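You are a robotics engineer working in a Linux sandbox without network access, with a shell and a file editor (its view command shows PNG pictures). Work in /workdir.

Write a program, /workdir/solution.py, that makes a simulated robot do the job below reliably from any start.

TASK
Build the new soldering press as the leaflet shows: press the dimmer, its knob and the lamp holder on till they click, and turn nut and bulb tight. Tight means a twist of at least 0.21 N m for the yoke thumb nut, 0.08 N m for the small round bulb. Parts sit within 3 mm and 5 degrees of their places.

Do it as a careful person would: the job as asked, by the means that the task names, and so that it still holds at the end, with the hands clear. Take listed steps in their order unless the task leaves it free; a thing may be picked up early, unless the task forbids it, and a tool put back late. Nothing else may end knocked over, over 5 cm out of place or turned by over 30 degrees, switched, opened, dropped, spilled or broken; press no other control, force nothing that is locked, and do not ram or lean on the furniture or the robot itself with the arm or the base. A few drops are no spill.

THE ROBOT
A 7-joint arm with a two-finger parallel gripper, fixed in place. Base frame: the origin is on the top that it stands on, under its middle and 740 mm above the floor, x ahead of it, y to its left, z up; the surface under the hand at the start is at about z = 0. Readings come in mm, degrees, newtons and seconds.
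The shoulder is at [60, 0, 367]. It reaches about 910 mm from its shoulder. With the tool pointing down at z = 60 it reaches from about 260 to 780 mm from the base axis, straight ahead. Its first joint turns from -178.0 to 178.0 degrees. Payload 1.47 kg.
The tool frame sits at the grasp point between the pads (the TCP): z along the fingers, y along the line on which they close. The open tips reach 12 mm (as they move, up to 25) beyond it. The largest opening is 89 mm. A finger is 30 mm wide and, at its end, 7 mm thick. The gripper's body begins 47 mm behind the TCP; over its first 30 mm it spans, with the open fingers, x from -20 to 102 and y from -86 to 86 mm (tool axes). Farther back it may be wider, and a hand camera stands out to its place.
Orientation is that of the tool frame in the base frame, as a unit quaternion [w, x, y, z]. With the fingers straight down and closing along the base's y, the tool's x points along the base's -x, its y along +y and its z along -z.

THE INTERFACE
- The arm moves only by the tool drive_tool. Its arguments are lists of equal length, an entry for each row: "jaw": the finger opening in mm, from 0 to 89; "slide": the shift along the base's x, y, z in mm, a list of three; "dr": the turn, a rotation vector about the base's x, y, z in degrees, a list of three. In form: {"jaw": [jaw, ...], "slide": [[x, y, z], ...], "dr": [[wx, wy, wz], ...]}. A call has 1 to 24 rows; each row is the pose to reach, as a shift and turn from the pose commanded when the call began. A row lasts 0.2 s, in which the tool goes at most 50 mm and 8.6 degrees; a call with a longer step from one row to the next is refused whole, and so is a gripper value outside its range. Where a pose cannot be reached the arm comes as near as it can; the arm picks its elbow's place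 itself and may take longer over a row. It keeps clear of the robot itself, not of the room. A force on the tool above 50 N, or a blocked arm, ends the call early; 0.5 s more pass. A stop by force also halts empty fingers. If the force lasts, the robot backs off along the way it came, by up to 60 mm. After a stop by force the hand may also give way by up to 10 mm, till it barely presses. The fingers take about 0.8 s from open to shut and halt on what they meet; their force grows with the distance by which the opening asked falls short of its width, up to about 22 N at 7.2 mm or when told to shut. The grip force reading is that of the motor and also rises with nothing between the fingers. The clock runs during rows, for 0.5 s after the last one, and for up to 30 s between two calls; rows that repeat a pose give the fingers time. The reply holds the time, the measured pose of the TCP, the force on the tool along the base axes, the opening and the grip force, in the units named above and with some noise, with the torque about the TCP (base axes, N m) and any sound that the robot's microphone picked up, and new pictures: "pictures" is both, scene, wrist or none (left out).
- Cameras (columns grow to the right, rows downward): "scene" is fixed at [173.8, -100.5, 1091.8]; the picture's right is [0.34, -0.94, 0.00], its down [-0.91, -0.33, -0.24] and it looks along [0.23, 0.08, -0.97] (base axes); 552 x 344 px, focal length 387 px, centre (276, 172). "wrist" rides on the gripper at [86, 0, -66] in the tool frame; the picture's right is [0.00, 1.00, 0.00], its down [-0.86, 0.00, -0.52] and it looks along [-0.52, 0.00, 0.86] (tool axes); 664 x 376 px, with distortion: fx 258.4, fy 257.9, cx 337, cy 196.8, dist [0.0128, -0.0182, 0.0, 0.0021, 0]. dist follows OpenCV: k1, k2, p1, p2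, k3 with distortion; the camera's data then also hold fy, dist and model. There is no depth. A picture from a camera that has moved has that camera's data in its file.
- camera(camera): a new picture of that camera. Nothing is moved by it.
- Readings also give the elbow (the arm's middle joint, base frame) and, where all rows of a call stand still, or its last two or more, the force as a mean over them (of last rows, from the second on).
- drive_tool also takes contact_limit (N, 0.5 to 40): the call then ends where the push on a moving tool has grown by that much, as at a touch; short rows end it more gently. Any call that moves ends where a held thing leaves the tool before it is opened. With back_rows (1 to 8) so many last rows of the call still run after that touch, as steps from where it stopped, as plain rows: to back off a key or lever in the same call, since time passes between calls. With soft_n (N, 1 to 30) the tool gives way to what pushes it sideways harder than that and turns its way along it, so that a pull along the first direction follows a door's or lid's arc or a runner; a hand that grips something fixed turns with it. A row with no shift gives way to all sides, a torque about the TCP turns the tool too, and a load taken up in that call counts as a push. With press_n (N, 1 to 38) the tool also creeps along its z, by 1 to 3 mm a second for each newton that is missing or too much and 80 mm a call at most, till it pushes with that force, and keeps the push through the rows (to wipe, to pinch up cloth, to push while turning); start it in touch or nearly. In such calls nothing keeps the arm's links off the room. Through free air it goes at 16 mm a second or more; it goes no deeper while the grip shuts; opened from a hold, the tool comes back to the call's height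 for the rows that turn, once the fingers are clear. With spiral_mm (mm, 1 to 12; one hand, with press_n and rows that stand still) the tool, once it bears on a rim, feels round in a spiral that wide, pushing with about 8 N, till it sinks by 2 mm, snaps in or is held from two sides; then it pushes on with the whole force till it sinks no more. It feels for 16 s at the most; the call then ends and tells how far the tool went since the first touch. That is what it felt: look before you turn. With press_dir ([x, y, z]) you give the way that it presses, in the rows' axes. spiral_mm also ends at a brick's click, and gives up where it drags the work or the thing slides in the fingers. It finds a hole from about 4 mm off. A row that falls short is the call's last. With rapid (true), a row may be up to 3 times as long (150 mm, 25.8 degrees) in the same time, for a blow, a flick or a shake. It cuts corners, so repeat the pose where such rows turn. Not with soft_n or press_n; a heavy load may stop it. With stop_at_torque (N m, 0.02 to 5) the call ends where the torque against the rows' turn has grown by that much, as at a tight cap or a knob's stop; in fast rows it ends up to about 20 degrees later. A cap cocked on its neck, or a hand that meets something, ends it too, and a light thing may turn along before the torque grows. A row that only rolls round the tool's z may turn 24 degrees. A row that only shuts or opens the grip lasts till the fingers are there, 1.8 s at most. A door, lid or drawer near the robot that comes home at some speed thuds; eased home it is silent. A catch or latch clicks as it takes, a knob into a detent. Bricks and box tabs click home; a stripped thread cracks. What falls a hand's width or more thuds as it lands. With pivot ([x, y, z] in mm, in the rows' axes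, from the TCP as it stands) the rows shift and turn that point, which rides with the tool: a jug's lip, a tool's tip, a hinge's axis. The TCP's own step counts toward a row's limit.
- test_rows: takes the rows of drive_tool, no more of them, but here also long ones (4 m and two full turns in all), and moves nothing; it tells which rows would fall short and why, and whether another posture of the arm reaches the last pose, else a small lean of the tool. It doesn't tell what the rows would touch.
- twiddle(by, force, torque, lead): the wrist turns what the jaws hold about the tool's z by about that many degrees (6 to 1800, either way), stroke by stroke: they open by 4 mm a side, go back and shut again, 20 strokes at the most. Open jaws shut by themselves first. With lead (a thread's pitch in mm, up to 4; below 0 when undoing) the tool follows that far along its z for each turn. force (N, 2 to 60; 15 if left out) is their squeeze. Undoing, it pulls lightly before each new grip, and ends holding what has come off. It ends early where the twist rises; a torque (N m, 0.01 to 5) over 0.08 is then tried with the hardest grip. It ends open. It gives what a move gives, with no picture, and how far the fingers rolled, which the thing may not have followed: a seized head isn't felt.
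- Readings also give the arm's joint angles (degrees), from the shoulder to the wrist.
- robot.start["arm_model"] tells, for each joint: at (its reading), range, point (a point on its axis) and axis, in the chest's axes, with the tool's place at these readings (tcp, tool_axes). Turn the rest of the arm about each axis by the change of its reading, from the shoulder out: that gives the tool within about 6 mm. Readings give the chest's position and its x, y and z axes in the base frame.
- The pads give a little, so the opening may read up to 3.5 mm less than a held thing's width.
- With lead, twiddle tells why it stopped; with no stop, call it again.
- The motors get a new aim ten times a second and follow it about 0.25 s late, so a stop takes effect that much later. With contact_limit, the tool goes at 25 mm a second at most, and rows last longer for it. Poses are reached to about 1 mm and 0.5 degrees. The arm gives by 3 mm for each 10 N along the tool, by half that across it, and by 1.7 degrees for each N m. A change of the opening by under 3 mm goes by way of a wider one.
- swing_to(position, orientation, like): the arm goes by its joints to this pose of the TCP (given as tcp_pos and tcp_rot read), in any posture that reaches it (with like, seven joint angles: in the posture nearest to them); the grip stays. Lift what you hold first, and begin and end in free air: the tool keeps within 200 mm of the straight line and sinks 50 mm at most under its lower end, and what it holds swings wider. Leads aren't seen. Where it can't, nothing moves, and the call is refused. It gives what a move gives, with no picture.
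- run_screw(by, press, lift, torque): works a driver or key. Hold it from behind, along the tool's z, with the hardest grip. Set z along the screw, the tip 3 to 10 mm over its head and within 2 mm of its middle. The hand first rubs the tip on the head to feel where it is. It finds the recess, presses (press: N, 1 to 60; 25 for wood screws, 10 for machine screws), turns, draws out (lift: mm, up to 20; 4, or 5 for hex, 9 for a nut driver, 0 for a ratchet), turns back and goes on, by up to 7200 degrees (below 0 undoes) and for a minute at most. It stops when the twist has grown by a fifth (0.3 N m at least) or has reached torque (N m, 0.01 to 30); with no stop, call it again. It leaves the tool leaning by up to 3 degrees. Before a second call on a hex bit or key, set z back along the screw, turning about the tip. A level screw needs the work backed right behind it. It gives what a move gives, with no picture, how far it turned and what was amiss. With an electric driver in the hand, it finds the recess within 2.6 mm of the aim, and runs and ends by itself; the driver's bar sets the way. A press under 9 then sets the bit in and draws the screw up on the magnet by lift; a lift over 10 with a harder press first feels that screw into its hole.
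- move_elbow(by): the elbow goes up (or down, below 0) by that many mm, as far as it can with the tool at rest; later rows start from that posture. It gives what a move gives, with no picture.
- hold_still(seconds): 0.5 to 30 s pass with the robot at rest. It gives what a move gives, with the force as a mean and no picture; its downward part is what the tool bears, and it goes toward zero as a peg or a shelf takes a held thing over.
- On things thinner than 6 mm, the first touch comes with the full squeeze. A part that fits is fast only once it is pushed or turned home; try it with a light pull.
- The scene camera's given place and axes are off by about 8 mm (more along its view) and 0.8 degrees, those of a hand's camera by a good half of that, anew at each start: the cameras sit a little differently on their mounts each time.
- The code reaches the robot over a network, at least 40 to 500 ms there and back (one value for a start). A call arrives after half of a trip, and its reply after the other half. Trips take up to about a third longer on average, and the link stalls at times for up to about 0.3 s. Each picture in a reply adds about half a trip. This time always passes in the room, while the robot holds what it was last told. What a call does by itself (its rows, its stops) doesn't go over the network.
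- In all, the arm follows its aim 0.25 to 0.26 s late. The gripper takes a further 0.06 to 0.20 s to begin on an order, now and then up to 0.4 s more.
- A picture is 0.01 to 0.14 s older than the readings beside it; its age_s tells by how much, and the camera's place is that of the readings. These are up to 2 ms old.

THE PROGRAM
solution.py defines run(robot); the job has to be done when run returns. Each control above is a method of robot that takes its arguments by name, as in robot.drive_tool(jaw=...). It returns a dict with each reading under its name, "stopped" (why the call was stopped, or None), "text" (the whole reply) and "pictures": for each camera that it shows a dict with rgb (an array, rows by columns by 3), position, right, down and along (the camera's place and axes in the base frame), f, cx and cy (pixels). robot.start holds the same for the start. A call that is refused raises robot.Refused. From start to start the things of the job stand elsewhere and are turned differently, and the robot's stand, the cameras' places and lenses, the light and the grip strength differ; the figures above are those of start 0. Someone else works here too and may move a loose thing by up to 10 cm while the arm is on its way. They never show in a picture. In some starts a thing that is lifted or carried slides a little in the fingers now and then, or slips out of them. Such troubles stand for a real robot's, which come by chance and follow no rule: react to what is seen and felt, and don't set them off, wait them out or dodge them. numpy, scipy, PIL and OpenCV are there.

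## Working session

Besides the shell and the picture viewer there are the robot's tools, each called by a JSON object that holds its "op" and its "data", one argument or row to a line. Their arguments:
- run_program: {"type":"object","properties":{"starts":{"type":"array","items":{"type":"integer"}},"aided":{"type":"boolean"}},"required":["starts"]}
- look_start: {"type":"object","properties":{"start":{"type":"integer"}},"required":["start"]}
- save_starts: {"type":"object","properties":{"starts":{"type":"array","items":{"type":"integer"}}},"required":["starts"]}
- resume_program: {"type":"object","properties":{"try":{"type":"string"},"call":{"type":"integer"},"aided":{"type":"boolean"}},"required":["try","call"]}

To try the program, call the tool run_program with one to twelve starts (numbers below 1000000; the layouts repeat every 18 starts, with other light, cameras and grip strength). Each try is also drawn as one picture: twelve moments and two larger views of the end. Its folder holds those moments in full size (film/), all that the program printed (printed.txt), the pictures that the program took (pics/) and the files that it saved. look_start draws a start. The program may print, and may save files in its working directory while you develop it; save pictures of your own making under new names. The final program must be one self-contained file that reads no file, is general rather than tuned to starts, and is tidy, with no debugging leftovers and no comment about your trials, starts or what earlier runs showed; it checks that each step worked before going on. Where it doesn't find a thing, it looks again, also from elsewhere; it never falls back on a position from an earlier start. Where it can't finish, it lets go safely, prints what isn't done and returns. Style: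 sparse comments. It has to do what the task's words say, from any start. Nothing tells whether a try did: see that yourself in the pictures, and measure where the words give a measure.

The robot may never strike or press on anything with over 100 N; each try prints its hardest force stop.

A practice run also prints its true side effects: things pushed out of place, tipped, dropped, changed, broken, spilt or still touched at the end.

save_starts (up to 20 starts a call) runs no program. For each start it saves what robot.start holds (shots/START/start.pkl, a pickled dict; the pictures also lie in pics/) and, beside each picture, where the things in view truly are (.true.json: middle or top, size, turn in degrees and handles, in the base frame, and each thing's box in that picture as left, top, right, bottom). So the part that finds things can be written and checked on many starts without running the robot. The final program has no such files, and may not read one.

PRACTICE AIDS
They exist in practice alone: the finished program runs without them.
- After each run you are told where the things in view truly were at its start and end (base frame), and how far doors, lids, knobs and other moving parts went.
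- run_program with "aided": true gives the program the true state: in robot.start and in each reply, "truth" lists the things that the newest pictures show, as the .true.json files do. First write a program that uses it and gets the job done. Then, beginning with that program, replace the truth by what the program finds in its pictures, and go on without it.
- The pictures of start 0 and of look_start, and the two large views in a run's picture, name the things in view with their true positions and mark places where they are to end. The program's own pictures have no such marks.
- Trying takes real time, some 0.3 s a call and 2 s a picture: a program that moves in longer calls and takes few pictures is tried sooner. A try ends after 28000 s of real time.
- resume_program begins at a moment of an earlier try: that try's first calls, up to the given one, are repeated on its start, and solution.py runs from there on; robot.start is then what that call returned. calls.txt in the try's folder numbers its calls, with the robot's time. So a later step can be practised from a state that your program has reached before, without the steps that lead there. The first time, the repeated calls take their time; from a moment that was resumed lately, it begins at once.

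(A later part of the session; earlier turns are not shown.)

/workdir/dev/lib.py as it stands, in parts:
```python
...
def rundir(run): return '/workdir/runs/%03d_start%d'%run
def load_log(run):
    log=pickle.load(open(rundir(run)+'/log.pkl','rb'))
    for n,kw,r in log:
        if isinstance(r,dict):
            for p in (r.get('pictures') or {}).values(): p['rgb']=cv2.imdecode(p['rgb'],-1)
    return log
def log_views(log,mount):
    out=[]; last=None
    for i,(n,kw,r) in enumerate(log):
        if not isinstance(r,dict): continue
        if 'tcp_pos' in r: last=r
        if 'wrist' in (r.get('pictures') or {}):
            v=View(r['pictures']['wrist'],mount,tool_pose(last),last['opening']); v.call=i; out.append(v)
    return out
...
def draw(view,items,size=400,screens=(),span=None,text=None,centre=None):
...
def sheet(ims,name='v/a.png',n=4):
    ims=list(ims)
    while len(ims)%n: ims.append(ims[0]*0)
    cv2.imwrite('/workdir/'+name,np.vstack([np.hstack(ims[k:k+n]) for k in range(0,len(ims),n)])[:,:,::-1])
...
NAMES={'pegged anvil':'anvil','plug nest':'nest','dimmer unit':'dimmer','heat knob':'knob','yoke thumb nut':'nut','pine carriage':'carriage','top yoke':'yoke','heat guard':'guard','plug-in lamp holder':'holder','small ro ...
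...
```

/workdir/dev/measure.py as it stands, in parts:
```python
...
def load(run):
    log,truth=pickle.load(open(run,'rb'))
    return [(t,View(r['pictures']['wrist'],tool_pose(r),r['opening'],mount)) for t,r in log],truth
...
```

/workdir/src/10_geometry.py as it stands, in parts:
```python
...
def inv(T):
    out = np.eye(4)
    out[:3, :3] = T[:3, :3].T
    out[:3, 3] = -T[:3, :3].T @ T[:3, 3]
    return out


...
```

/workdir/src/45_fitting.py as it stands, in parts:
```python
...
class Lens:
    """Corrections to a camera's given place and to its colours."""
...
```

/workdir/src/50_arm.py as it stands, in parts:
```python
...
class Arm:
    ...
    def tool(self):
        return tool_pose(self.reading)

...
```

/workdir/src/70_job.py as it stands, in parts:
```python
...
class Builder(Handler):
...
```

```bash
cd /workdir && cut -c1-330 runs/010_start12/notes.txt | sed -n 1,112p
```

```text
22/24s found [('anvil', np.float64(0.95)), ('nest', np.float64(0.94)), ('dimmer', np.float64(0.97)), ('knob', np.float64(0.95)), ('holder', np.float64(0.72)), ('bulb', np.float64(1.12)), ('carriage', np.float64(1.05)), ('yoke', np.float64(1.08)), ('nut', np.float64(0.86)), ('guard', np.float64(0.99))]
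33/50s ===== anvil
41/60s close anvil 2 score 0.90 support 0.54 n 298 (2.4 3.8) [1.0 -0.9]
41/60s plan anvil slant 0 hold 0.7 take 0.6 ahead 0.3  [0.0 0.0 41.2]
46/66s before anvil score 1.00 support 0.70 n 165 (1.1 1.0) (0.5 1.0)
49/72s closed 40.2 39.2 [-0.1 0.1 0.3] (0.8 0.3)
50/72s in hand anvil support 0.41 n 143 [-0.7 -0.5 0.6] [0.2 -1.3 -0.1] [0.3 0.1 0.3 0.4 0.3 0.5]
55/79s in hand anvil support 0.43 n 144 [-1.0 0.6 0.3] [-0.2 3.3 -0.1] [0.3 0.1 0.3 0.4 0.3 0.5]
55/79s refit base support 0.66 n 542 [0.2 -0.1 0.2] [-0.0 -0.0 -0.1]
56/81s hover [0.1 0.0 -0.4] [-0.3 -0.2 -3.1]
57/82s    at [-0.2 0.3 -1.7] F [-1.1 0.1 0.0] M [-1.0 8.0 3.0] 40.2 []
65/91s seated anvil score 0.59 support 0.47 n 287 [0.6 -0.2 -1.1] tilt 0.8 179.7
65/91s ===== nest
73/105s close nest 2 score 0.90 support 0.58 n 290 (1.0 3.3) [1.0 0.3]
73/105s plan nest slant 0 hold 2.3 take 0.8 ahead 0.8  [0.0 0.0 30.1]
77/109s before nest score 0.82 support 0.69 n 146 (0.7 1.0) (0.1 0.5)
80/114s closed 26.1 26 [0.0 0.1 0.0] (0.8 0.3)
81/114s in hand nest support 0.61 n 123 [-0.9 -0.7 0.7] [0.1 -0.6 -0.2] [0.3 0.1 0.4 0.5 0.4 0.3]
86/124s in hand nest support 0.61 n 123 [-0.4 0.0 0.2] [-0.4 0.1 0.1] [0.3 0.1 0.3 0.5 0.4 0.3]
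86/124s refit anvil support 0.41 n 77 [0.4 -0.0 0.1] [0.0 0.2 0.4]
87/125s hover [0.1 0.1 -0.4] [0.6 0.4 -0.2]
88/127s    at [-0.3 -0.1 0.4] F [0.0 0.6 1.5] M [-1.0 0.0 5.0] 26.1 ["stopped in row 4: the force on the tool changed by as much as was asked; the commanded pose now lies on the row's line, as far along as the tool got"]
97/140s seated nest score 0.73 support 0.49 n 330 [-1.2 0.7 0.7] tilt 2.4 0.2
97/140s ===== dimmer
106/151s close dimmer 2 score 0.95 support 0.56 n 415 (0.7 3.0) [1.0 -0.1]
106/151s plan dimmer slant 0 hold 2.1 take 0.1 ahead 0.8  [0.0 0.0 34.1]
110/157s before dimmer score 0.50 support 0.47 n 214 (0.4 0.9) (0.2 0.5)
113/163s closed 54.1 54 [0.1 0.1 0.0] (0.3 0.3)
114/163s in hand dimmer support 0.34 n 173 [-0.3 -0.4 0.3] [0.2 1.1 -0.7] [0.3 0.1 0.3 0.4 0.3 0.4]
119/170s in hand dimmer support 0.41 n 173 [-0.5 0.2 1.5] [0.1 -1.5 0.1] [0.3 0.1 0.3 0.4 0.4 0.4]
119/170s refit base support 0.67 n 306 [0.0 0.1 -0.0] [-0.1 0.0 0.0]
120/172s hover [0.1 0.5 0.6] [-0.6 -0.2 -0.3]
121/173s    at [1.0 0.3 4.7] F [-0.3 -0.2 -0.8] M [2.0 0.0 1.0] 54.1 ["stopped in row 3: the force on the tool changed by as much as was asked; the commanded pose now lies on the row's line, as far along as the tool got"]
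122/178s    at [-1.8 -0.8 -2.9] F [-1.9 -1.1 8.3] M [1.0 2.0 -1.0] 54.1 ['mean force: [-1.86, -1.09, 8.34]', 'the tool went since the first touch: [-2.8, 1.2, -7.2]', 'heard: snap', 'stopped in row 5: it sank and bears again, or is held from two sides; the commanded pose is now the measured one']
123/182s    at [-1.0 -0.7 -7.3] F [-7.6 -0.5 27.1] M [25.0 30.0 -1.0] 54.1 ['mean force: [-7.63, -0.48, 27.11]']
135/196s seated dimmer score 0.80 support 0.56 n 376 [-0.3 -0.3 -0.7] tilt 0.5 -0.5
135/196s ===== knob
142/207s close knob 2 score 0.90 support 0.61 n 173 (1.8 3.8) [1.0 0.1]
142/207s plan knob slant 0 hold 1.6 take 0.9 ahead 1.0  [0.0 0.0 29.5]
148/216s before knob score 0.65 support 0.57 n 93 (0.8 0.9) (0.5 0.3)
151/221s closed 21.6 22 [0.2 0.3 0.1] (0.8 0.0)
152/221s in hand knob support 0.35 n 62 [-0.2 0.2 0.4] [-0.1 -0.3 0.0] [0.5 0.1 0.5 0.6 0.8 0.7]
157/230s in hand knob support 0.32 n 63 [-1.0 -0.3 -0.0] [-0.0 1.5 -0.0] [0.5 0.1 0.5 0.6 0.9 0.7]
157/230s refit dimmer support 0.55 n 78 [0.2 -0.5 -0.1] [0.3 0.1 -0.2]
158/232s hover [-0.9 -0.6 0.8] [-0.6 -0.2 -0.8]
159/234s    at [0.5 0.1 0.4] F [-0.8 0.1 2.8] M [-1.0 -1.0 0.0] 21.6 ['heard: snap', "stopped in row 4: the force on the tool changed by as much as was asked; the commanded pose now lies on the row's line, as far along as the tool got"]
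160/238s    at [0.6 1.0 -5.8] F [-7.7 3.3 27.1] M [12.0 40.0 -2.0] 21.6 ['mean force: [-7.74, 3.34, 27.07]', 'heard: snap']
172/252s seated knob score 0.70 support 0.49 n 180 [-0.3 1.2 -0.2] tilt 3.7 -164.8
172/252s ===== holder
180/263s close holder 2 score 0.85 support 0.66 n 272 (0.1 0.5) [1.0 -0.5]
180/263s plan holder slant 0 hold 1.0 take 0.0 ahead 0.1  [0.0 0.0 47.2]
185/269s before holder score 0.61 support 0.60 n 150 (0.8 0.2) (0.2 0.4)
188/275s closed 36.2 35 [-0.0 0.3 0.4] (0.6 0.2)
189/275s in hand holder support 0.44 n 134 [-0.3 -0.6 -0.2] [0.0 -0.5 0.0] [0.3 0.1 0.2 0.3 0.3 0.7]
194/281s in hand holder support 0.48 n 135 [0.7 0.9 -0.2] [0.2 1.4 -0.0] [0.2 0.1 0.2 0.3 0.3 0.7]
194/281s refit base support 0.66 n 494 [-0.0 -0.3 0.2] [-0.0 0.0 -0.1]
195/283s hover [0.2 0.5 0.1] [0.1 -0.3 -0.2]
196/284s    at [-0.4 -0.8 0.7] F [1.1 -0.6 -1.7] M [-4.0 -2.0 -3.0] 36.2 ['heard: snap', "stopped in row 4: the force on the tool changed by as much as was asked; the commanded pose now lies on the row's line, as far along as the tool got"]
197/288s    at [-0.4 0.1 -4.2] F [-13.0 4.6 26.5] M [10.0 29.0 -3.0] 36.2 ['mean force: [-12.99, 4.63, 26.51]']
209/302s seated holder score 0.68 support 0.60 n 302 [0.4 0.5 0.4] tilt 0.6 179.6
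209/302s ===== bulb
217/311s close bulb 2 score 1.00 support 0.75 n 181 (1.3 2.2) [0.2 11.7]
217/311s plan bulb slant 60 hold 4.0 take 0.8 ahead 4.4  [0.0 9.1 56.6]
223/320s before bulb score 0.98 support 0.71 n 90 (0.2 0.1) (0.1 0.1)
226/326s closed 44.0 44.6 [-0.4 0.3 0.0] (0.8 0.3)
227/326s in hand bulb support 0.57 n 87 [-0.1 -0.5 0.7] [0.0 2.2 -0.3] [0.2 0.1 0.1 0.6 1.0 0.4]
233/335s in hand bulb support 0.34 n 86 [-1.2 0.2 0.9] [-0.1 0.2 0.2] [0.2 0.1 0.2 0.6 1.1 0.4]
233/335s refit holder support 0.50 n 135 [-0.0 0.2 0.4] [0.1 0.2 0.0]
234/337s hover [0.0 0.0 -0.2] [0.5 -0.2 -0.8]
235/338s    at [-0.1 0.8 9.1] F [0.6 2.2 0.2] M [5.0 -5.0 -1.0] 44.0 ["stopped in row 5: the force on the tool changed by as much as was asked; the commanded pose now lies on the row's line, as far along as the tool got"]
251/359s close bulb 2 score 1.03 support 0.64 n 156 (2.7 1.7) [1.0 50.9]
259/424s    at [1.6 0.0 9.1] F [-0.0 0.1 0.0] M [1.0 -1.0 -1.0] 64.7 ['mean force: [-0.02, 0.15, 0.01]', 'fingers rolled: 720.0', 'strokes: 6']
259/424s [4.8 0.3 -4.9 0.2 4.9 0.3 -3.7] 423.6
260/474s    at [0.4 1.0 8.7] F [0.1 -0.0 0.1] M [4.0 1.0 2.0] 64.7 ['mean force: [0.07, -0.01, 0.09]', 'fingers rolled: 720.0', 'strokes: 6']
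260/474s [1.9 0.6 -2.2 -0.7 2.1 0.8 -0.7] 474.4
266/480s seated bulb score 0.83 support 0.57 n 158 [-1.0 0.7 5.1] tilt 1.3 74.5
266/480s ===== left rod
273/488s close left rod 2 score 0.84 support 0.59 n 282 (0.3 0.2) [1.0 4.3]
273/488s plan left rod slant 0 hold 0.7 take 0.3 ahead 0.1  [0.0 0.0 177.1]
277/496s before left rod score 0.88 support 0.63 n 141 (3.6 0.9) (0.5 0.1)
280/500s closed 12.0 12 [-0.2 -0.2 -0.0] (1.1 0.1)
281/500s in hand left rod support 0.52 n 120 [-0.6 0.4 0.2] [0.0 -1.5 -0.0] [0.6 0.1 0.5 0.1 0.7 0.7]
286/512s in hand left rod support 0.29 n 123 [0.4 -0.1 0.1] [0.8 0.5 0.0] [0.6 0.1 0.6 0.1 0.9 0.7]
286/512s refit base support 0.68 n 460 [-0.3 0.3 0.0] [0.1 0.1 0.1]
287/514s hover [0.5 0.4 0.2] [-0.3 -0.6 -1.4]
288/515s    at [1.4 -0.5 34.9] F [0.1 -0.3 0.3] M [-1.0 1.0 1.0] 12.0 ["stopped in row 3: the force on the tool changed by as much as was asked; the commanded pose now lies on the row's line, as far along as the tool got"]
289/532s    at [2.4 3.8 33.9] F [-0.2 0.3 6.2] M [-4.0 6.0 1.0] 11.7 ['mean force: [-0.21, 0.29, 6.25]', 'the tool went since the first touch: [2.1, 1.5, -1.1]']
300/545s seated left rod score 0.34 support 0.09 n 255 [1.5 0.8 4.7] tilt 1.7 -29.9
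300/545s ===== right rod
306/551s close right rod 2 score 0.92 support 0.67 n 250 (0.5 0.1) [1.0 3.5]
306/551s plan right rod slant 0 hold 0.7 take 0.2 ahead 0.0  [0.0 0.0 177.1]
310/557s before right rod score 0.81 support 0.56 n 142 (3.4 0.7) (0.1 0.1)
313/562s closed 11.7 12 [0.2 0.0 -0.2] (0.8 0.3)
314/562s in hand right rod support 0.46 n 124 [-0.7 -0.7 -0.3] [-0.2 -0.9 0.0] [0.6 0.1 0.5 0.1 0.8 0.7]
319/573s in hand right rod support 0.33 n 129 [-0.5 -0.3 -0.4] [0.0 1.5 0.0] [0.6 0.1 0.5 0.1 0.2 0.7]
319/573s refit base support 0.66 n 631 [0.2 -0.1 0.1] [-0.0 0.0 -0.0]
320/575s hover [1.0 -0.2 0.2] [-0.5 -0.8 -1.9]
321/577s    at [-0.1 -0.6 -0.5] F [-0.2 0.1 -0.1] M [4.0 4.0 3.0] 11.7 []
329/586s seated right rod score 0.67 support 0.42 n 263 [-0.6 1.1 0.1] tilt 0.3 -150.2
329/586s ===== left spacer
336/595s close left spacer 2 score 0.78 support 0.64 n 183 (0.6 0.9) [1.0 30.4]
336/595s plan left spacer slant 40 hold 2.3 take 2.3 ahead 2.0  [0.0 15.6 31.6]
340/602s before left spacer score 0.79 support 0.54 n 87 (1.0 0.8) (0.3 1.0)
343/607s closed 20.8 20.8 [0.3 -0.0 -0.0] (0.9 0.3)
344/607s in hand left spacer support 0.58 n 27 [-0.3 -0.1 -0.3] [0.2 0.2 -0.1] [0.4 0.3 0.5 0.6 1.3 0.7]
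349/614s in hand left spacer support 0.43 n 30 [1.2 -0.0 1.1] [0.1 -0.5 -0.1] [0.5 0.4 0.5 0.6 1.3 0.7]
349/614s refit left rod support 0.01 n 120 [-0.1 -0.1 -0.0] [0.1 -0.1 0.0]
350/616s hover [0.1 0.5 0.1] [-0.3 0.2 -0.5]
352/624s    at [0.3 0.7 -0.7] F [-1.3 0.6 4.0] M [-5.0 8.0 -2.0] 20.8 []
361/640s seated left spacer score 1.05 support 0.65 n 125 [-0.5 1.5 -0.2] tilt 1.4 75.1
361/640s ===== right spacer
370/656s close right spacer 2 score 0.85 support 0.68 n 170 (0.5 0.7) [1.0 30.1]
```

View /workdir/runs/010_start12/film.png

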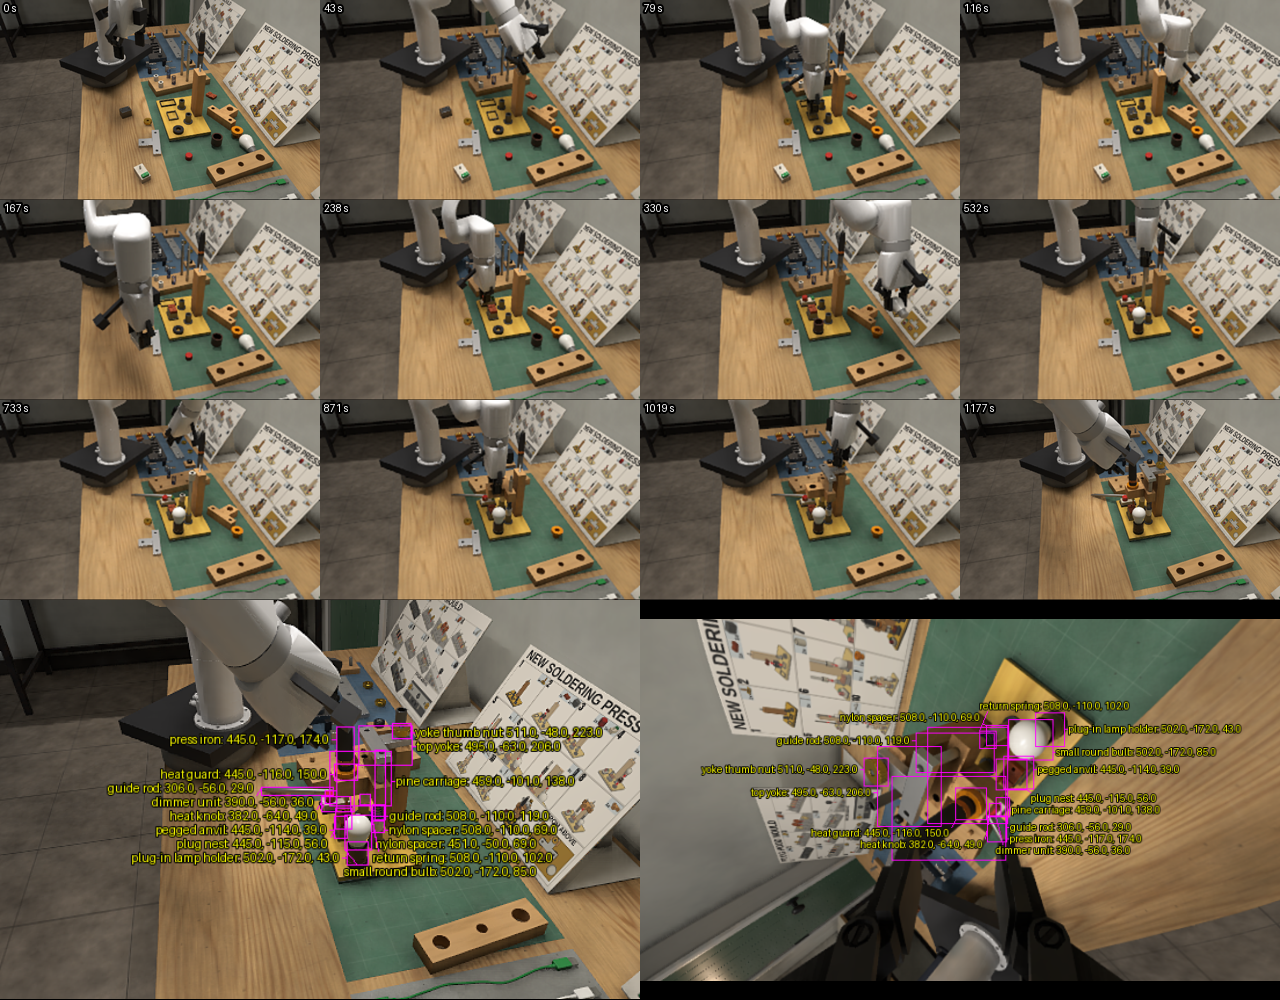

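```bash
cd /workdir && sed -i 's/"stopped in row [0-9]*: the force on the tool changed[^"]*"/TOUCH/' runs/010_start*/notes.txt; cut -c1-250 runs/010_start12/notes.txt | sed -n '113,$p' | grep -v ' plan \| close \| before '; echo; grep -A14 '= bulb' runs/010_start7/notes.txt | cut -c1-250;  grep -n 'TROUBLE\|   at' runs/010_start7/notes.txt | cut -c1-250
```

```text
377/668s closed 20.5 20.8 [0.2 0.0 0.1] (1.1 0.5)
378/668s in hand right spacer support 0.47 n 29 [0.7 0.4 0.6] [-0.4 -0.4 0.2] [0.6 0.3 0.5 0.6 1.4 0.6]
383/674s in hand right spacer support 0.45 n 29 [-0.5 0.0 -0.0] [0.1 -0.6 -0.1] [0.5 0.4 0.5 0.6 1.3 0.6]
383/674s refit right rod support 0.51 n 124 [-0.2 1.2 -0.1] [0.3 -0.3 0.0]
384/676s hover [-0.8 -0.5 0.1] [0.6 0.1 0.6]
385/678s    at [-0.4 0.3 143.9] F [-0.7 0.1 0.2] M [3.0 0.0 -1.0] 20.5 [TOUCH]
386/695s    at [-2.3 -1.5 143.8] F [-0.7 0.0 7.9] M [1.0 16.0 4.0] 20.5 ['mean force: [-0.73, 0.03, 7.93]', 'the tool went since the first touch: [1.2, 1.4, 0.0]']
387/696s    at [-2.3 -2.0 143.7] F [-1.2 -1.3 0.5] M [-3.0 1.0 1.0] 20.5 [TOUCH]
396/713s seated right spacer score 0.09 support 0.09 n 153 [1.5 3.2 1.9] tilt 1.0 89.8
396/713s ===== left spring
412/740s closed 18.0 19 [0.2 0.2 0.2] (1.2 0.1)
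413/740s in hand left spring support 0.56 n 60 [-1.9 0.2 0.1] [-0.0 2.6 -0.0] [0.4 0.3 0.3 0.5 0.5 0.7]
418/748s in hand left spring support 0.37 n 60 [0.0 -0.2 0.5] [0.5 0.2 -0.2] [0.4 0.3 0.4 0.6 0.7 0.7]
418/748s refit left rod support 0.08 n 119 [-0.0 -0.4 0.0] [0.7 0.0 0.0]
419/750s hover [-0.5 0.0 0.6] [0.5 0.4 1.7]
421/758s    at [-0.3 1.1 -0.1] F [-0.2 -0.1 1.2] M [1.0 2.0 3.0] 18.0 [TOUCH]
430/772s seated left spring score 0.56 support 0.31 n 152 [-0.7 2.4 -0.8] tilt 0.1 89.8
430/772s ===== right spring
446/797s closed 18.0 19 [-0.1 -0.2 0.1] (0.6 0.3)
447/797s in hand right spring support 0.29 n 45 [-0.7 0.3 -0.4] [-0.2 1.5 0.0] [0.6 0.3 0.5 0.6 0.9 0.7]
452/805s in hand right spring support 0.52 n 60 [-0.5 0.4 -0.1] [-0.4 1.9 0.1] [0.6 0.2 0.4 0.6 0.5 0.7]
452/805s refit right rod support 0.29 n 116 [-0.0 -0.1 -0.0] [0.2 0.2 0.0]
453/806s hover [-1.4 -0.6 -3.7] [-1.5 -0.3 7.0]
454/808s    at [-0.8 1.4 144.4] F [0.1 -0.1 2.9] M [2.0 1.0 -2.0] 18.0 [TOUCH]
455/825s    at [-3.2 2.0 143.9] F [-0.5 -0.6 7.8] M [6.0 3.0 0.0] 18.0 ['mean force: [-0.47, -0.63, 7.75]', 'the tool went since the first touch: [1.8, -1.6, -0.3]']
456/826s    at [-3.3 1.5 143.5] F [-0.2 -0.6 0.2] M [0.0 0.0 2.0] 18.0 ['heard: thud', TOUCH]
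463/834s seated right spring score 0.59 support 0.34 n 149 [-0.3 -1.3 -1.4] tilt 3.6 14.7
463/834s ===== carriage
476/853s closed 44.0 44 [0.0 -0.3 0.2] (0.9 0.3)
477/853s in hand carriage support 0.71 n 118 [-0.4 0.2 -0.0] [-0.0 0.0 0.3] [0.1 0.1 0.1 0.2 0.1 0.1]
482/864s in hand carriage support 0.63 n 112 [-1.9 -0.3 0.3] [-0.2 0.0 -0.2] [0.2 0.1 0.2 0.3 0.1 0.2]
482/864s refit base support 0.66 n 592 [-0.3 -0.4 0.0] [0.0 0.0 0.1]
483/866s hover [0.3 0.3 -0.0] [0.1 0.2 -1.5]
484/871s    at [1.4 1.1 -0.9] F [-1.0 -0.8 0.3] M [6.0 2.0 -1.0] 44.0 [TOUCH]
492/880s seated carriage score 0.94 support 0.63 n 343 [1.1 0.8 -0.1] tilt 2.6 -0.1
492/880s ===== yoke
509/905s closed 32.1 32 [-0.1 -0.2 0.3] (0.8 0.4)
510/905s in hand yoke support 0.51 n 71 [-0.5 -0.1 0.1] [-0.5 -0.5 -0.0] [0.3 0.1 0.4 0.4 0.2 0.2]
515/916s in hand yoke support 0.72 n 76 [1.8 -0.1 0.7] [-0.1 0.5 0.0] [0.3 0.1 0.3 0.3 0.2 0.2]
515/916s refit base support 0.62 n 422 [-0.3 0.9 0.0] [0.0 0.0 -0.1]
516/918s hover [0.3 0.5 0.3] [1.0 -0.1 -1.5]
517/920s    at [-0.6 0.2 -1.0] F [-0.5 -0.7 -0.1] M [2.0 -7.0 -1.0] 32.1 [TOUCH]
524/928s seated yoke score 0.80 support 0.56 n 315 [0.1 0.1 -2.6] tilt 6.9 -0.3
524/928s ===== nut
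538/950s closed 29.8 29.6 [-0.1 0.1 0.3] (0.7 0.3)
539/950s in hand nut support 0.37 n 81 [-1.2 0.5 0.6] [0.1 1.8 -0.0] [0.5 0.1 0.5 0.5 0.6 0.7]
544/959s in hand nut support 0.54 n 82 [0.1 -1.1 0.3] [0.0 -0.7 0.1] [0.4 0.1 0.4 0.5 0.6 0.7]
544/959s refit base support 0.67 n 440 [0.3 -0.0 -0.0] [0.0 0.0 -0.0]
545/961s hover [0.9 -0.0 -0.6] [-0.7 0.4 -0.6]
546/962s    at [1.6 0.5 16.6] F [0.2 -0.1 0.5] M [-2.0 0.0 5.0] 29.8 [TOUCH]
553/1019s    at [-2.0 -1.8 11.1] F [-0.2 0.0 -0.0] M [2.0 1.0 0.0] 44.8 ['mean force: [-0.25, 0.03, -0.01]', 'fingers rolled: 720.0', 'strokes: 6']
553/1019s [9.9 -0.8 -9.9 1.4 0.4 -1.3 0.2] 1019.2
554/1070s    at [-1.5 -1.9 8.1] F [-0.0 -0.1 -0.2] M [1.0 5.0 0.0] 44.8 ['mean force: [-0.03, -0.09, -0.21]', 'fingers rolled: 720.0', 'strokes: 6']
554/1070s [3.5 0.2 -3.1 0.3 -0.9 -0.7 1.1] 1069.9
560/1077s seated nut score 0.88 support 0.54 n 189 [-0.5 -0.7 2.6] tilt 1.4 -45.6
560/1077s ===== guard
578/1104s closed 39.3 40 [-0.1 -0.1 0.4] (1.0 0.4)
579/1104s in hand guard support 0.49 n 124 [-1.5 0.2 1.3] [-0.3 -0.7 -0.0] [0.3 0.1 0.3 0.4 0.3 0.7]
584/1115s in hand guard support 0.43 n 118 [-1.5 -0.1 -0.1] [0.3 0.2 0.0] [0.3 0.1 0.3 0.4 0.3 0.7]
584/1115s refit carriage support 0.50 n 122 [-0.6 0.0 -0.1] [0.7 -0.2 0.2]
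585/1116s hover [0.4 -0.5 0.3] [-0.6 -0.1 0.4]
586/1119s    at [1.9 0.1 -0.2] F [-0.8 0.3 2.0] M [0.0 0.0 -1.0] 39.3 [TOUCH]
594/1129s seated guard score 0.64 support 0.59 n 159 [1.9 -0.8 0.3] tilt 0.3 179.9
594/1129s ===== iron
608/1149s closed 26.7 26 [-0.1 -0.0 0.1] (0.4 0.2)
609/1149s in hand iron support 0.27 n 119 [1.2 -0.0 0.2] [1.2 1.6 -0.0] [0.5 0.1 0.3 0.1 0.3 0.7]
614/1161s in hand iron support 0.36 n 124 [-1.1 0.2 -0.3] [-1.1 -1.8 0.0] [0.4 0.1 0.4 0.1 0.4 0.7]
614/1161s refit guard support 0.44 n 107 [-0.0 1.0 0.1] [-0.5 0.0 0.0]
615/1163s hover [-1.4 0.2 -0.5] [0.0 0.2 -0.6]
616/1168s    at [-0.4 -0.8 1.4] F [-0.4 0.5 0.9] M [0.0 1.0 1.0] 26.7 [TOUCH]
624/1176s seated iron score 0.92 support 0.67 n 219 [0.4 -3.0 1.3] tilt 1.6 -180.0

214/349s ===== bulb
222/360s close bulb 2 score 0.94 support 0.59 n 171 (2.4 2.4) [1.0 0.3]
222/360s plan bulb slant 0 hold 4.0 take 0.0 ahead 0.1  [0.0 0.0 61.8]
228/370s before bulb score 0.55 support 0.48 n 94 (0.4 0.8) (0.3 0.3)
231/376s closed 44.6 44.6 [-0.0 -0.1 -0.0] (1.1 0.2)
232/376s in hand bulb support 0.35 n 93 [-0.6 -0.9 0.0] [-0.4 0.0 -0.0] [0.3 0.1 0.2 0.4 0.4 0.7]
237/387s in hand bulb support 0.50 n 96 [-0.5 0.7 0.5] [-0.2 -0.4 0.0] [0.3 0.1 0.2 0.3 0.4 0.7]
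237/387s refit holder support 0.55 n 119 [0.3 0.2 0.2] [0.2 0.1 0.0]
238/389s hover [-1.3 -0.6 0.7] [-0.1 0.3 -0.1]
239/391s    at [-0.8 0.4 6.8] F [0.6 0.3 1.2] M [-1.0 0.0 1.0] 44.6 [TOUCH]
241/396s    at [-1.5 0.2 6.6] F [0.5 -0.2 -0.4] M [-2.0 -1.0 -3.0] 44.6 ['heard: pop', 'fingers rolled: 11.0', 'strokes: 1', 'stopped: it has come off its thread and is still held']
241/396s [1.6 -0.1 -1.6 0.0 0.6 0.1 10.5] 395.6
242/461s    at [4.6 -4.8 9.8] F [0.3 0.3 0.4] M [1.0 -4.0 -2.0] 64.6 ['mean force: [0.26, 0.29, 0.39]', 'fingers rolled: 584.0', 'strokes: 9']
242/461s [10.5 0.0 -10.0 -1.1 6.1 0.1 116.0] 461.1
248/468s seated bulb score 0.89 support 0.62 n 166 [1.5 -6.3 8.1] tilt 3.0 -146.6
11:57/96s    at [0.7 0.2 -0.5] F [-0.4 -0.4 -2.4] M [-1.0 4.0 -3.0] 39.8 [TOUCH]
22:90/145s    at [0.0 0.7 -0.1] F [-0.5 -0.5 0.7] M [-5.0 2.0 1.0] 26.1 [TOUCH]
33:121/195s    at [-0.1 0.3 5.5] F [1.1 0.8 0.1] M [2.0 -2.0 3.0] 53.8 [TOUCH]
34:122/201s    at [1.3 0.2 -2.1] F [-1.6 0.8 7.9] M [-4.0 -1.0 1.0] 53.8 ['mean force: [-1.56, 0.81, 7.9]', 'the tool went since the first touch: [-2.9, -1.4, -7.7]', 'heard: snap', 'stopped in row 5: it sank and bears again, or is held from two side
35:123/205s    at [-0.2 0.5 -5.8] F [-12.1 -6.2 26.8] M [-44.0 20.0 -12.0] 53.8 ['mean force: [-12.12, -6.21, 26.8]']
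46:161/263s    at [0.1 -0.7 -1.2] F [-0.4 0.4 2.1] M [0.0 7.0 -1.0] 21.4 ['heard: snap']
47:162/267s    at [-1.2 0.4 -5.8] F [-11.2 -6.0 26.5] M [-21.0 36.0 5.0] 21.4 ['mean force: [-11.21, -6.0, 26.47]', 'heard: snap']
58:199/327s    at [0.6 -0.1 11.6] F [1.1 0.0 -0.2] M [1.0 -1.0 -1.0] 35.7 [TOUCH]
59:200/330s    at [0.5 -1.1 2.0] F [-2.4 -0.9 6.2] M [5.0 -4.0 4.0] 35.7 ['mean force: [-2.44, -0.92, 6.22]', 'the tool went since the first touch: [-0.3, -0.4, -0.9]', 'heard: snap', 'stopped in row 5: it sank and bears again, or is held from two si
60:201/333s    at [0.4 -0.2 -3.4] F [-8.8 -4.8 26.5] M [-11.0 33.0 7.0] 35.7 ['mean force: [-8.78, -4.85, 26.48]']
71:239/391s    at [-0.8 0.4 6.8] F [0.6 0.3 1.2] M [-1.0 0.0 1.0] 44.6 [TOUCH]
72:241/396s    at [-1.5 0.2 6.6] F [0.5 -0.2 -0.4] M [-2.0 -1.0 -3.0] 44.6 ['heard: pop', 'fingers rolled: 11.0', 'strokes: 1', 'stopped: it has come off its thread and is still held']
74:242/461s    at [4.6 -4.8 9.8] F [0.3 0.3 0.4] M [1.0 -4.0 -2.0] 64.6 ['mean force: [0.26, 0.29, 0.39]', 'fingers rolled: 584.0', 'strokes: 9']
83:267/499s TROUBLE no clear way
```

```bash
cd /workdir && cat >> dev/lib.py <<'E'
def note(*a): pass
def keep(*a,**k): pass
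class FakeRobot:
    start=dict(tcp_rot=[0,0,1,0],tcp_pos=[400,0,300],ft_force=[0,0,0])
class Run:
    """A logged run: r.view(call), r.world(call) -> Builder as it was when that picture was taken."""
    def __init__(s,n,start):
        s.log=load_log((n,start)); s.marks=pickle.load(open(rundir((n,start))+'/marks.pkl','rb')); s.start=start
        s.states={m['call']:m['state'] for m in s.marks if m['kind']=='picture'}
        s.lens=Lens(); last=s.states[max(s.states)]; s.lens.mount,s.lens.gain=last['mount'],last['gain']
        s.views={v.call:v for v in log_views(s.log,s.lens)}
    def world(s,call):
        st=s.states[min(c for c in s.states if c>=call)] if call<=max(s.states) else s.states[max(s.states)]; b=Builder(FakeRobot); b.lens=s.lens
        b.zones,b.aim,b.jaw,b.done,b.width,b.grasp=(st[k] for k in('zones','aim','jaw','done','width','grasp')); b.held=b.things.get(st['held'])
        for n,(p,T) in st['things'].items(): b.things[n].parent,b.things[n].local=b.things.get(p),T
        b.reading=[r for n,k,r in s.log[:call+1] if isinstance(r,dict) and 'tcp_pos' in r][-1]
        return b
    def truth(s,call,name):
        return [t for t in s.log[call][2].get('truth') or [] if NAMES.get(t['name'])==name.split()[-1]]
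    def calls(s,a,b):
        for i in range(a,b):
            n,kw,r=s.log[i]
            k={x:(y if x not in('slide','dr','jaw') else np.round(y[-1],1)) for x,y in kw.items()}
            if not isinstance(r,dict): print(i,n,k,r); continue
            if 'tcp_pos' not in r: print(i,n); continue
            print(i,n,len(kw.get('jaw',[])),*['%s=%s'%x for x in k.items() if x[0] not in('position','orientation','like')],'->',r['t'],r['tcp_pos'],r.get('mean force') or r['ft_force'],r['opening'],r.get('heard',''),(r['stopped'] or '')[:40])
E
python - <<'E'
exec(open('dev/lib.py').read())
r=Run(10,12); ims=[]
for a,b in ((50,55),(114,119),(152,157),(189,194),(281,286),(314,319),(378,383),(539,544)):
    w=r.world(a); G=w.grasp
    for c in (a,b):
        v=r.views[c]; ims.append(draw(v,[(w.held.shape,v.tool@inv(G))],330,text='%d %s'%(c,w.held.name)))
sheet(ims)
r.calls(121,128); r.calls(159,165)
E
```

```text
121 drive_tool 3 jaw=0.0 slide=[  0.1   0.1 -12.8] dr=[-0.  -0.  -0.1] contact_limit=5 -> 172.9 [391.8, -56.3, 61.2] [-0.3, -0.2, -0.8] 54.1  stopped in row 3: the force on the tool 
122 drive_tool 5 jaw=0.0 slide=[0. 0. 0.] dr=[0. 0. 0.] press_n=25 spiral_mm=3 press_dir=[0, 0, -1] -> 178.2 [389.0, -55.2, 53.6] [-1.86, -1.09, 8.34] 54.1 snap stopped in row 5: it sank and bears agai
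123 drive_tool 15 jaw=0.0 slide=[0. 0. 0.] dr=[0. 0. 0.] press_n=30 press_dir=[0, 0, -1] -> 181.9 [389.7, -55.8, 49.2] [-7.63, -0.48, 27.11] 54.1  
124 drive_tool 3 jaw=0.0 slide=[0. 0. 0.] dr=[0. 0. 0.] -> 183.2 [389.7, -55.8, 49.2] [-8.78, -0.79, 30.96] 54.1  
125 drive_tool 1 jaw=0.0 slide=[-1.3 -0.1  9. ] dr=[0. 0. 0.] -> 184.2 [389.6, -55.7, 49.4] [0.1, -0.9, 5.3] 54.1 pop 
126 drive_tool 3 jaw=0.0 slide=[0. 0. 0.] dr=[0. 0. 0.] -> 185.5 [389.6, -55.7, 49.4] [0.38, -0.27, 5.24] 54.1  
127 drive_tool 1 jaw=0.0 slide=[ 0.1 -0.   1.3] dr=[0. 0. 0.] -> 186.3 [389.0, -55.6, 49.4] [1.3, -0.5, 2.0] 54.1  
159 drive_tool 4 jaw=0.0 slide=[ -0.3  -0.1 -17.7] dr=[-0.   0.  -0.1] contact_limit=5 -> 233.7 [381.5, -65.0, 71.5] [-0.8, 0.1, 2.8] 21.6 snap stopped in row 4: the force on the tool 
160 drive_tool 15 jaw=0.0 slide=[0. 0. 0.] dr=[0. 0. 0.] press_n=30 press_dir=[0, 0, -1] -> 237.5 [382.2, -64.5, 65.3] [-7.74, 3.34, 27.07] 21.6 snap 
161 drive_tool 3 jaw=0.0 slide=[0. 0. 0.] dr=[0. 0. 0.] -> 238.8 [382.2, -64.5, 65.2] [-8.84, 3.59, 31.79] 21.6  
162 drive_tool 1 jaw=0.0 slide=[-1.3  0.5  9.2] dr=[0. 0. 0.] -> 239.6 [381.3, -64.3, 66.0] [1.0, 0.2, 6.1] 21.6 pop 
163 drive_tool 3 jaw=0.0 slide=[0. 0. 0.] dr=[0. 0. 0.] -> 240.9 [381.3, -64.3, 66.0] [1.1, -0.11, 5.77] 21.6  
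164 drive_tool 1 jaw=0.0 slide=[ 0.2 -0.   1.4] dr=[0. 0. 0.] -> 241.8 [381.1, -64.3, 66.0] [1.7, -0.4, 2.5] 21.6  
```

View /workdir/v/a.png

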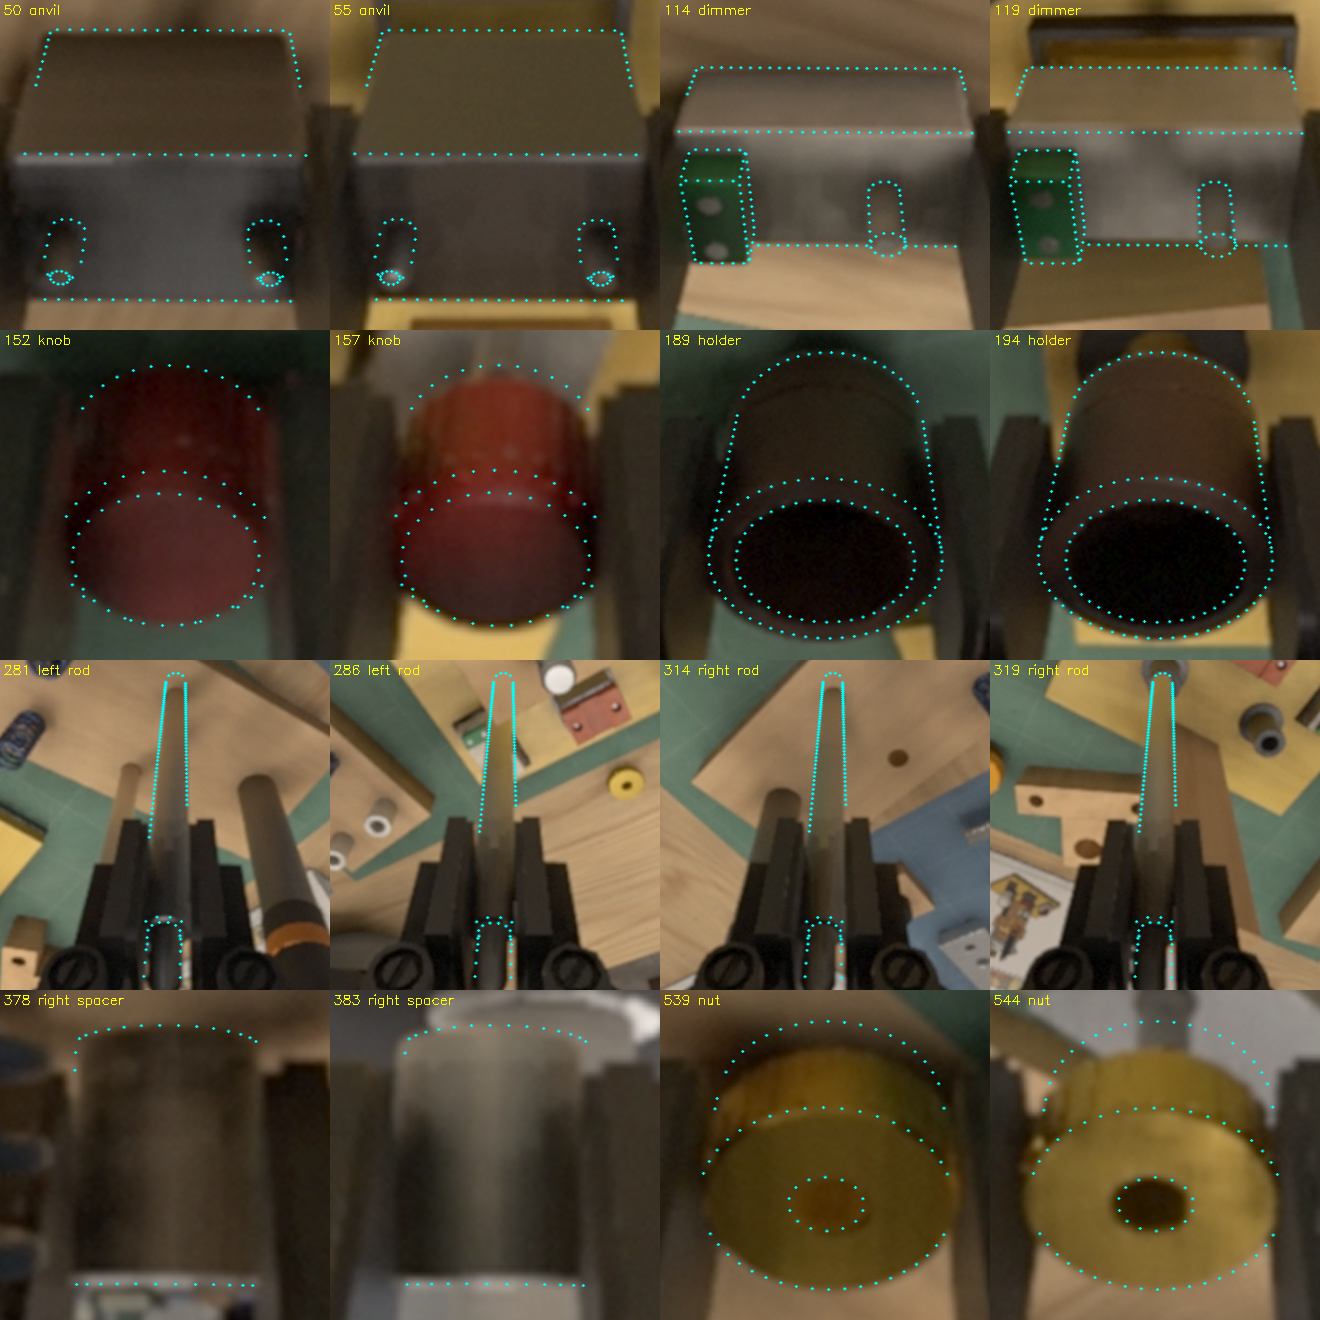

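```bash
cd /workdir && python - <<'E'
exec(open('dev/lib.py').read())
np.set_printoptions(precision=1)
for s in (12,7):
    r=Run(10,s)
    for i,(n,kw,x) in enumerate(r.log):
        if isinstance(x,dict) and x.get('heard'): print(s,i,n,x['heard'],end=' | ')
    print()
r.calls(199,209); r.calls(239,244)
print(r.log[241][2]['text'])
r=Run(10,12)
r.calls(196,204)
for c in r.views:
    if 230<c<270: print(c,[(t['centre'],t['yaw'],t['tilt']) for n in('bulb','holder') for t in r.truth(c,n)])
    if 540<c<562: print(c,[(t['centre'],t['yaw'],t['tilt']) for n in('nut','yoke') for t in r.truth(c,n)])
E
cat runs/010_start12/printed.txt | tail -5 | cut -c1-600
```

```text
12 122 drive_tool snap | 12 125 drive_tool pop | 12 159 drive_tool snap | 12 160 drive_tool snap | 12 162 drive_tool pop | 12 196 drive_tool snap | 12 258 drive_tool pop | 12 456 drive_tool thud | 12 459 drive_tool thud | 
7 122 drive_tool snap | 7 127 drive_tool pop | 7 161 drive_tool snap | 7 162 drive_tool snap | 7 164 drive_tool pop | 7 168 drive_tool snap, pop | 7 169 drive_tool snap, pop | 7 200 drive_tool snap | 7 241 twiddle pop | 
199 drive_tool 4 jaw=0.0 slide=[ -0.1   0.6 -17.4] dr=[ 0.   0.  -0.1] contact_limit=5 -> 327.1 [431.1, 167.7, 79.6] [1.1, 0.0, -0.2] 35.7  stopped in row 3: the force on the tool 
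200 drive_tool 5 jaw=0.0 slide=[0. 0. 0.] dr=[0. 0. 0.] press_n=25 spiral_mm=3 press_dir=[0, 0, -1] -> 329.6 [430.6, 168.4, 70.0] [-2.44, -0.92, 6.22] 35.7 snap stopped in row 5: it sank and bears agai
201 drive_tool 15 jaw=0.0 slide=[0. 0. 0.] dr=[0. 0. 0.] press_n=30 press_dir=[0, 0, -1] -> 333.4 [431.4, 167.9, 64.6] [-8.78, -4.85, 26.48] 35.7  
202 drive_tool 3 jaw=0.0 slide=[0. 0. 0.] dr=[0. 0. 0.] -> 334.8 [431.4, 167.9, 64.6] [-9.69, -5.45, 29.56] 35.7  
203 drive_tool 1 jaw=0.0 slide=[-1.5 -0.8  8.6] dr=[0. 0. 0.] -> 335.8 [431.3, 167.9, 64.6] [2.6, -0.3, 5.8] 35.7  
204 drive_tool 3 jaw=0.0 slide=[0. 0. 0.] dr=[0. 0. 0.] -> 337.2 [431.3, 167.9, 64.6] [2.12, 0.15, 4.35] 35.7  
205 drive_tool 1 jaw=0.0 slide=[0.3 0.  1. ] dr=[0. 0. 0.] -> 338.2 [431.3, 167.9, 64.6] [1.8, -1.5, 3.6] 35.7  
206 drive_tool 3 jaw=0.0 slide=[0. 0. 0.] dr=[0. 0. 0.] -> 339.6 [431.3, 167.9, 64.6] [1.5, -0.88, 3.21] 35.7  
207 drive_tool 1 jaw=0.0 slide=[ 0.2 -0.1  0.7] dr=[0. 0. 0.] -> 340.6 [431.3, 167.9, 64.6] [2.0, 0.4, 3.4] 35.7  
208 drive_tool 1 jaw=46.0 slide=[0. 0. 0.] dr=[0. 0. 0.] -> 341.8 [430.0, 167.9, 63.3] [0.01, -0.1, 0.59] 45.6  
239 drive_tool 6 jaw=0.0 slide=[ -0.3   0.4 -27.8] dr=[-0.1  0.2  0. ] contact_limit=5 -> 390.9 [429.6, 168.3, 113.1] [0.6, 0.3, 1.2] 44.6  stopped in row 6: the force on the tool 
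240 drive_tool 3 jaw=0.0 slide=[0. 0. 0.] dr=[0. 0. 0.] -> 392.2 [429.6, 168.3, 113.1] [0.2, -0.16, 0.54] 44.6  
241 twiddle 0 by=720 force=22 torque=0.12 lead=3.6 -> 395.6 [429.5, 167.9, 112.9] [0.5, -0.2, -0.4] 44.6 pop it has come off its thread and is still 
242 twiddle 0 by=720 force=22 torque=0.12 lead=3.6 -> 461.1 [437.8, 170.3, 116.0] [0.26, 0.29, 0.39] 64.6  
243 drive_tool 1 jaw=55.6 slide=[0. 0. 0.] dr=[0. 0. 0.] -> 462.4 [437.8, 170.3, 116.0] [0.22, 0.11, -0.16] 55.9  
t: 395.6
tcp_pos: [429.5, 167.9, 112.9]
tcp_rot: [-0.009, 0.467, 0.884, -0.005]
ft_force: [0.5, -0.2, -0.4]
ft_torque: [-0.02, -0.01, -0.03]
opening: 44.6
grasp_force: 24.8
joint angles: [12.5, 14.0, 11.1, 141.4, -5.2, 26.1, -96.3]
elbow: [175.4, 36.1, 642.6]
chest position: [0.1, -0.0, 367.0]
chest axes: [[1.0, 0.0, 0.0], [0.0, 1.0, 0.0], [0.0, 0.0, 1.0]]
heard: pop
fingers rolled: 11.0
strokes: 1
stopped: it has come off its thread and is still held
196 drive_tool 4 jaw=0.0 slide=[  0.2  -0.1 -17.4] dr=[-0.  0.  0.] contact_limit=5 -> 284.4 [502.3, -172.0, 69.4] [1.1, -0.6, -1.7] 36.2 snap stopped in row 4: the force on the tool 
197 drive_tool 15 jaw=0.0 slide=[0. 0. 0.] dr=[0. 0. 0.] press_n=30 press_dir=[0, 0, -1] -> 288.1 [503.1, -171.5, 64.5] [-12.99, 4.63, 26.51] 36.2  
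198 drive_tool 3 jaw=0.0 slide=[0. 0. 0.] dr=[0. 0. 0.] -> 289.4 [503.1, -171.5, 64.5] [-14.48, 5.18, 29.41] 36.2  
199 drive_tool 1 jaw=0.0 slide=[-2.2  0.8  8.5] dr=[0. 0. 0.] -> 290.3 [503.0, -171.5, 64.5] [1.3, 0.0, 5.2] 36.2  
200 drive_tool 3 jaw=0.0 slide=[0. 0. 0.] dr=[0. 0. 0.] -> 291.6 [503.0, -171.5, 64.5] [0.52, 0.18, 5.62] 36.2  
201 drive_tool 1 jaw=0.0 slide=[0.1 0.  1.4] dr=[0. 0. 0.] -> 292.5 [502.9, -171.4, 64.5] [1.7, -0.5, 3.1] 36.2  
202 drive_tool 3 jaw=0.0 slide=[0. 0. 0.] dr=[0. 0. 0.] -> 293.8 [502.9, -171.5, 64.6] [1.87, -0.37, 3.45] 36.2  
203 drive_tool 1 jaw=0.0 slide=[ 0.3 -0.1  0.7] dr=[0. 0. 0.] -> 294.7 [502.9, -171.5, 64.6] [1.7, -0.2, 3.1] 36.2  
233 [([503.0, -172.0, 43.0], -103.0, 0)]
247 [([503.0, -172.0, 43.0], -103.0, 0)]
251 [([503.0, -172.0, 43.0], -103.0, 0)]
263 [([502.0, -172.0, 43.0], 122.0, 0)]
266 [([502.0, -172.0, 43.0], 122.0, 0)]
544 [([512.0, -47.0, 250.0], 57.0, 2), ([495.0, -63.0, 206.0], -46.0, 8)]
557 [([511.0, -48.0, 223.0], 51.0, 0), ([495.0, -63.0, 206.0], -46.0, 6)]
560 [([511.0, -48.0, 223.0], 51.0, 0), ([495.0, -63.0, 206.0], -46.0, 6)]
wall 1537 cpu 53 calls 625
 tool changed by as much as was asked; the commanded pose now lies on the row's line, as far along as the tool got"]
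624/1176s seated iron score 0.92 support 0.67 n 219 [0.4 -3.0 1.3] tilt 1.6 -180.0
```

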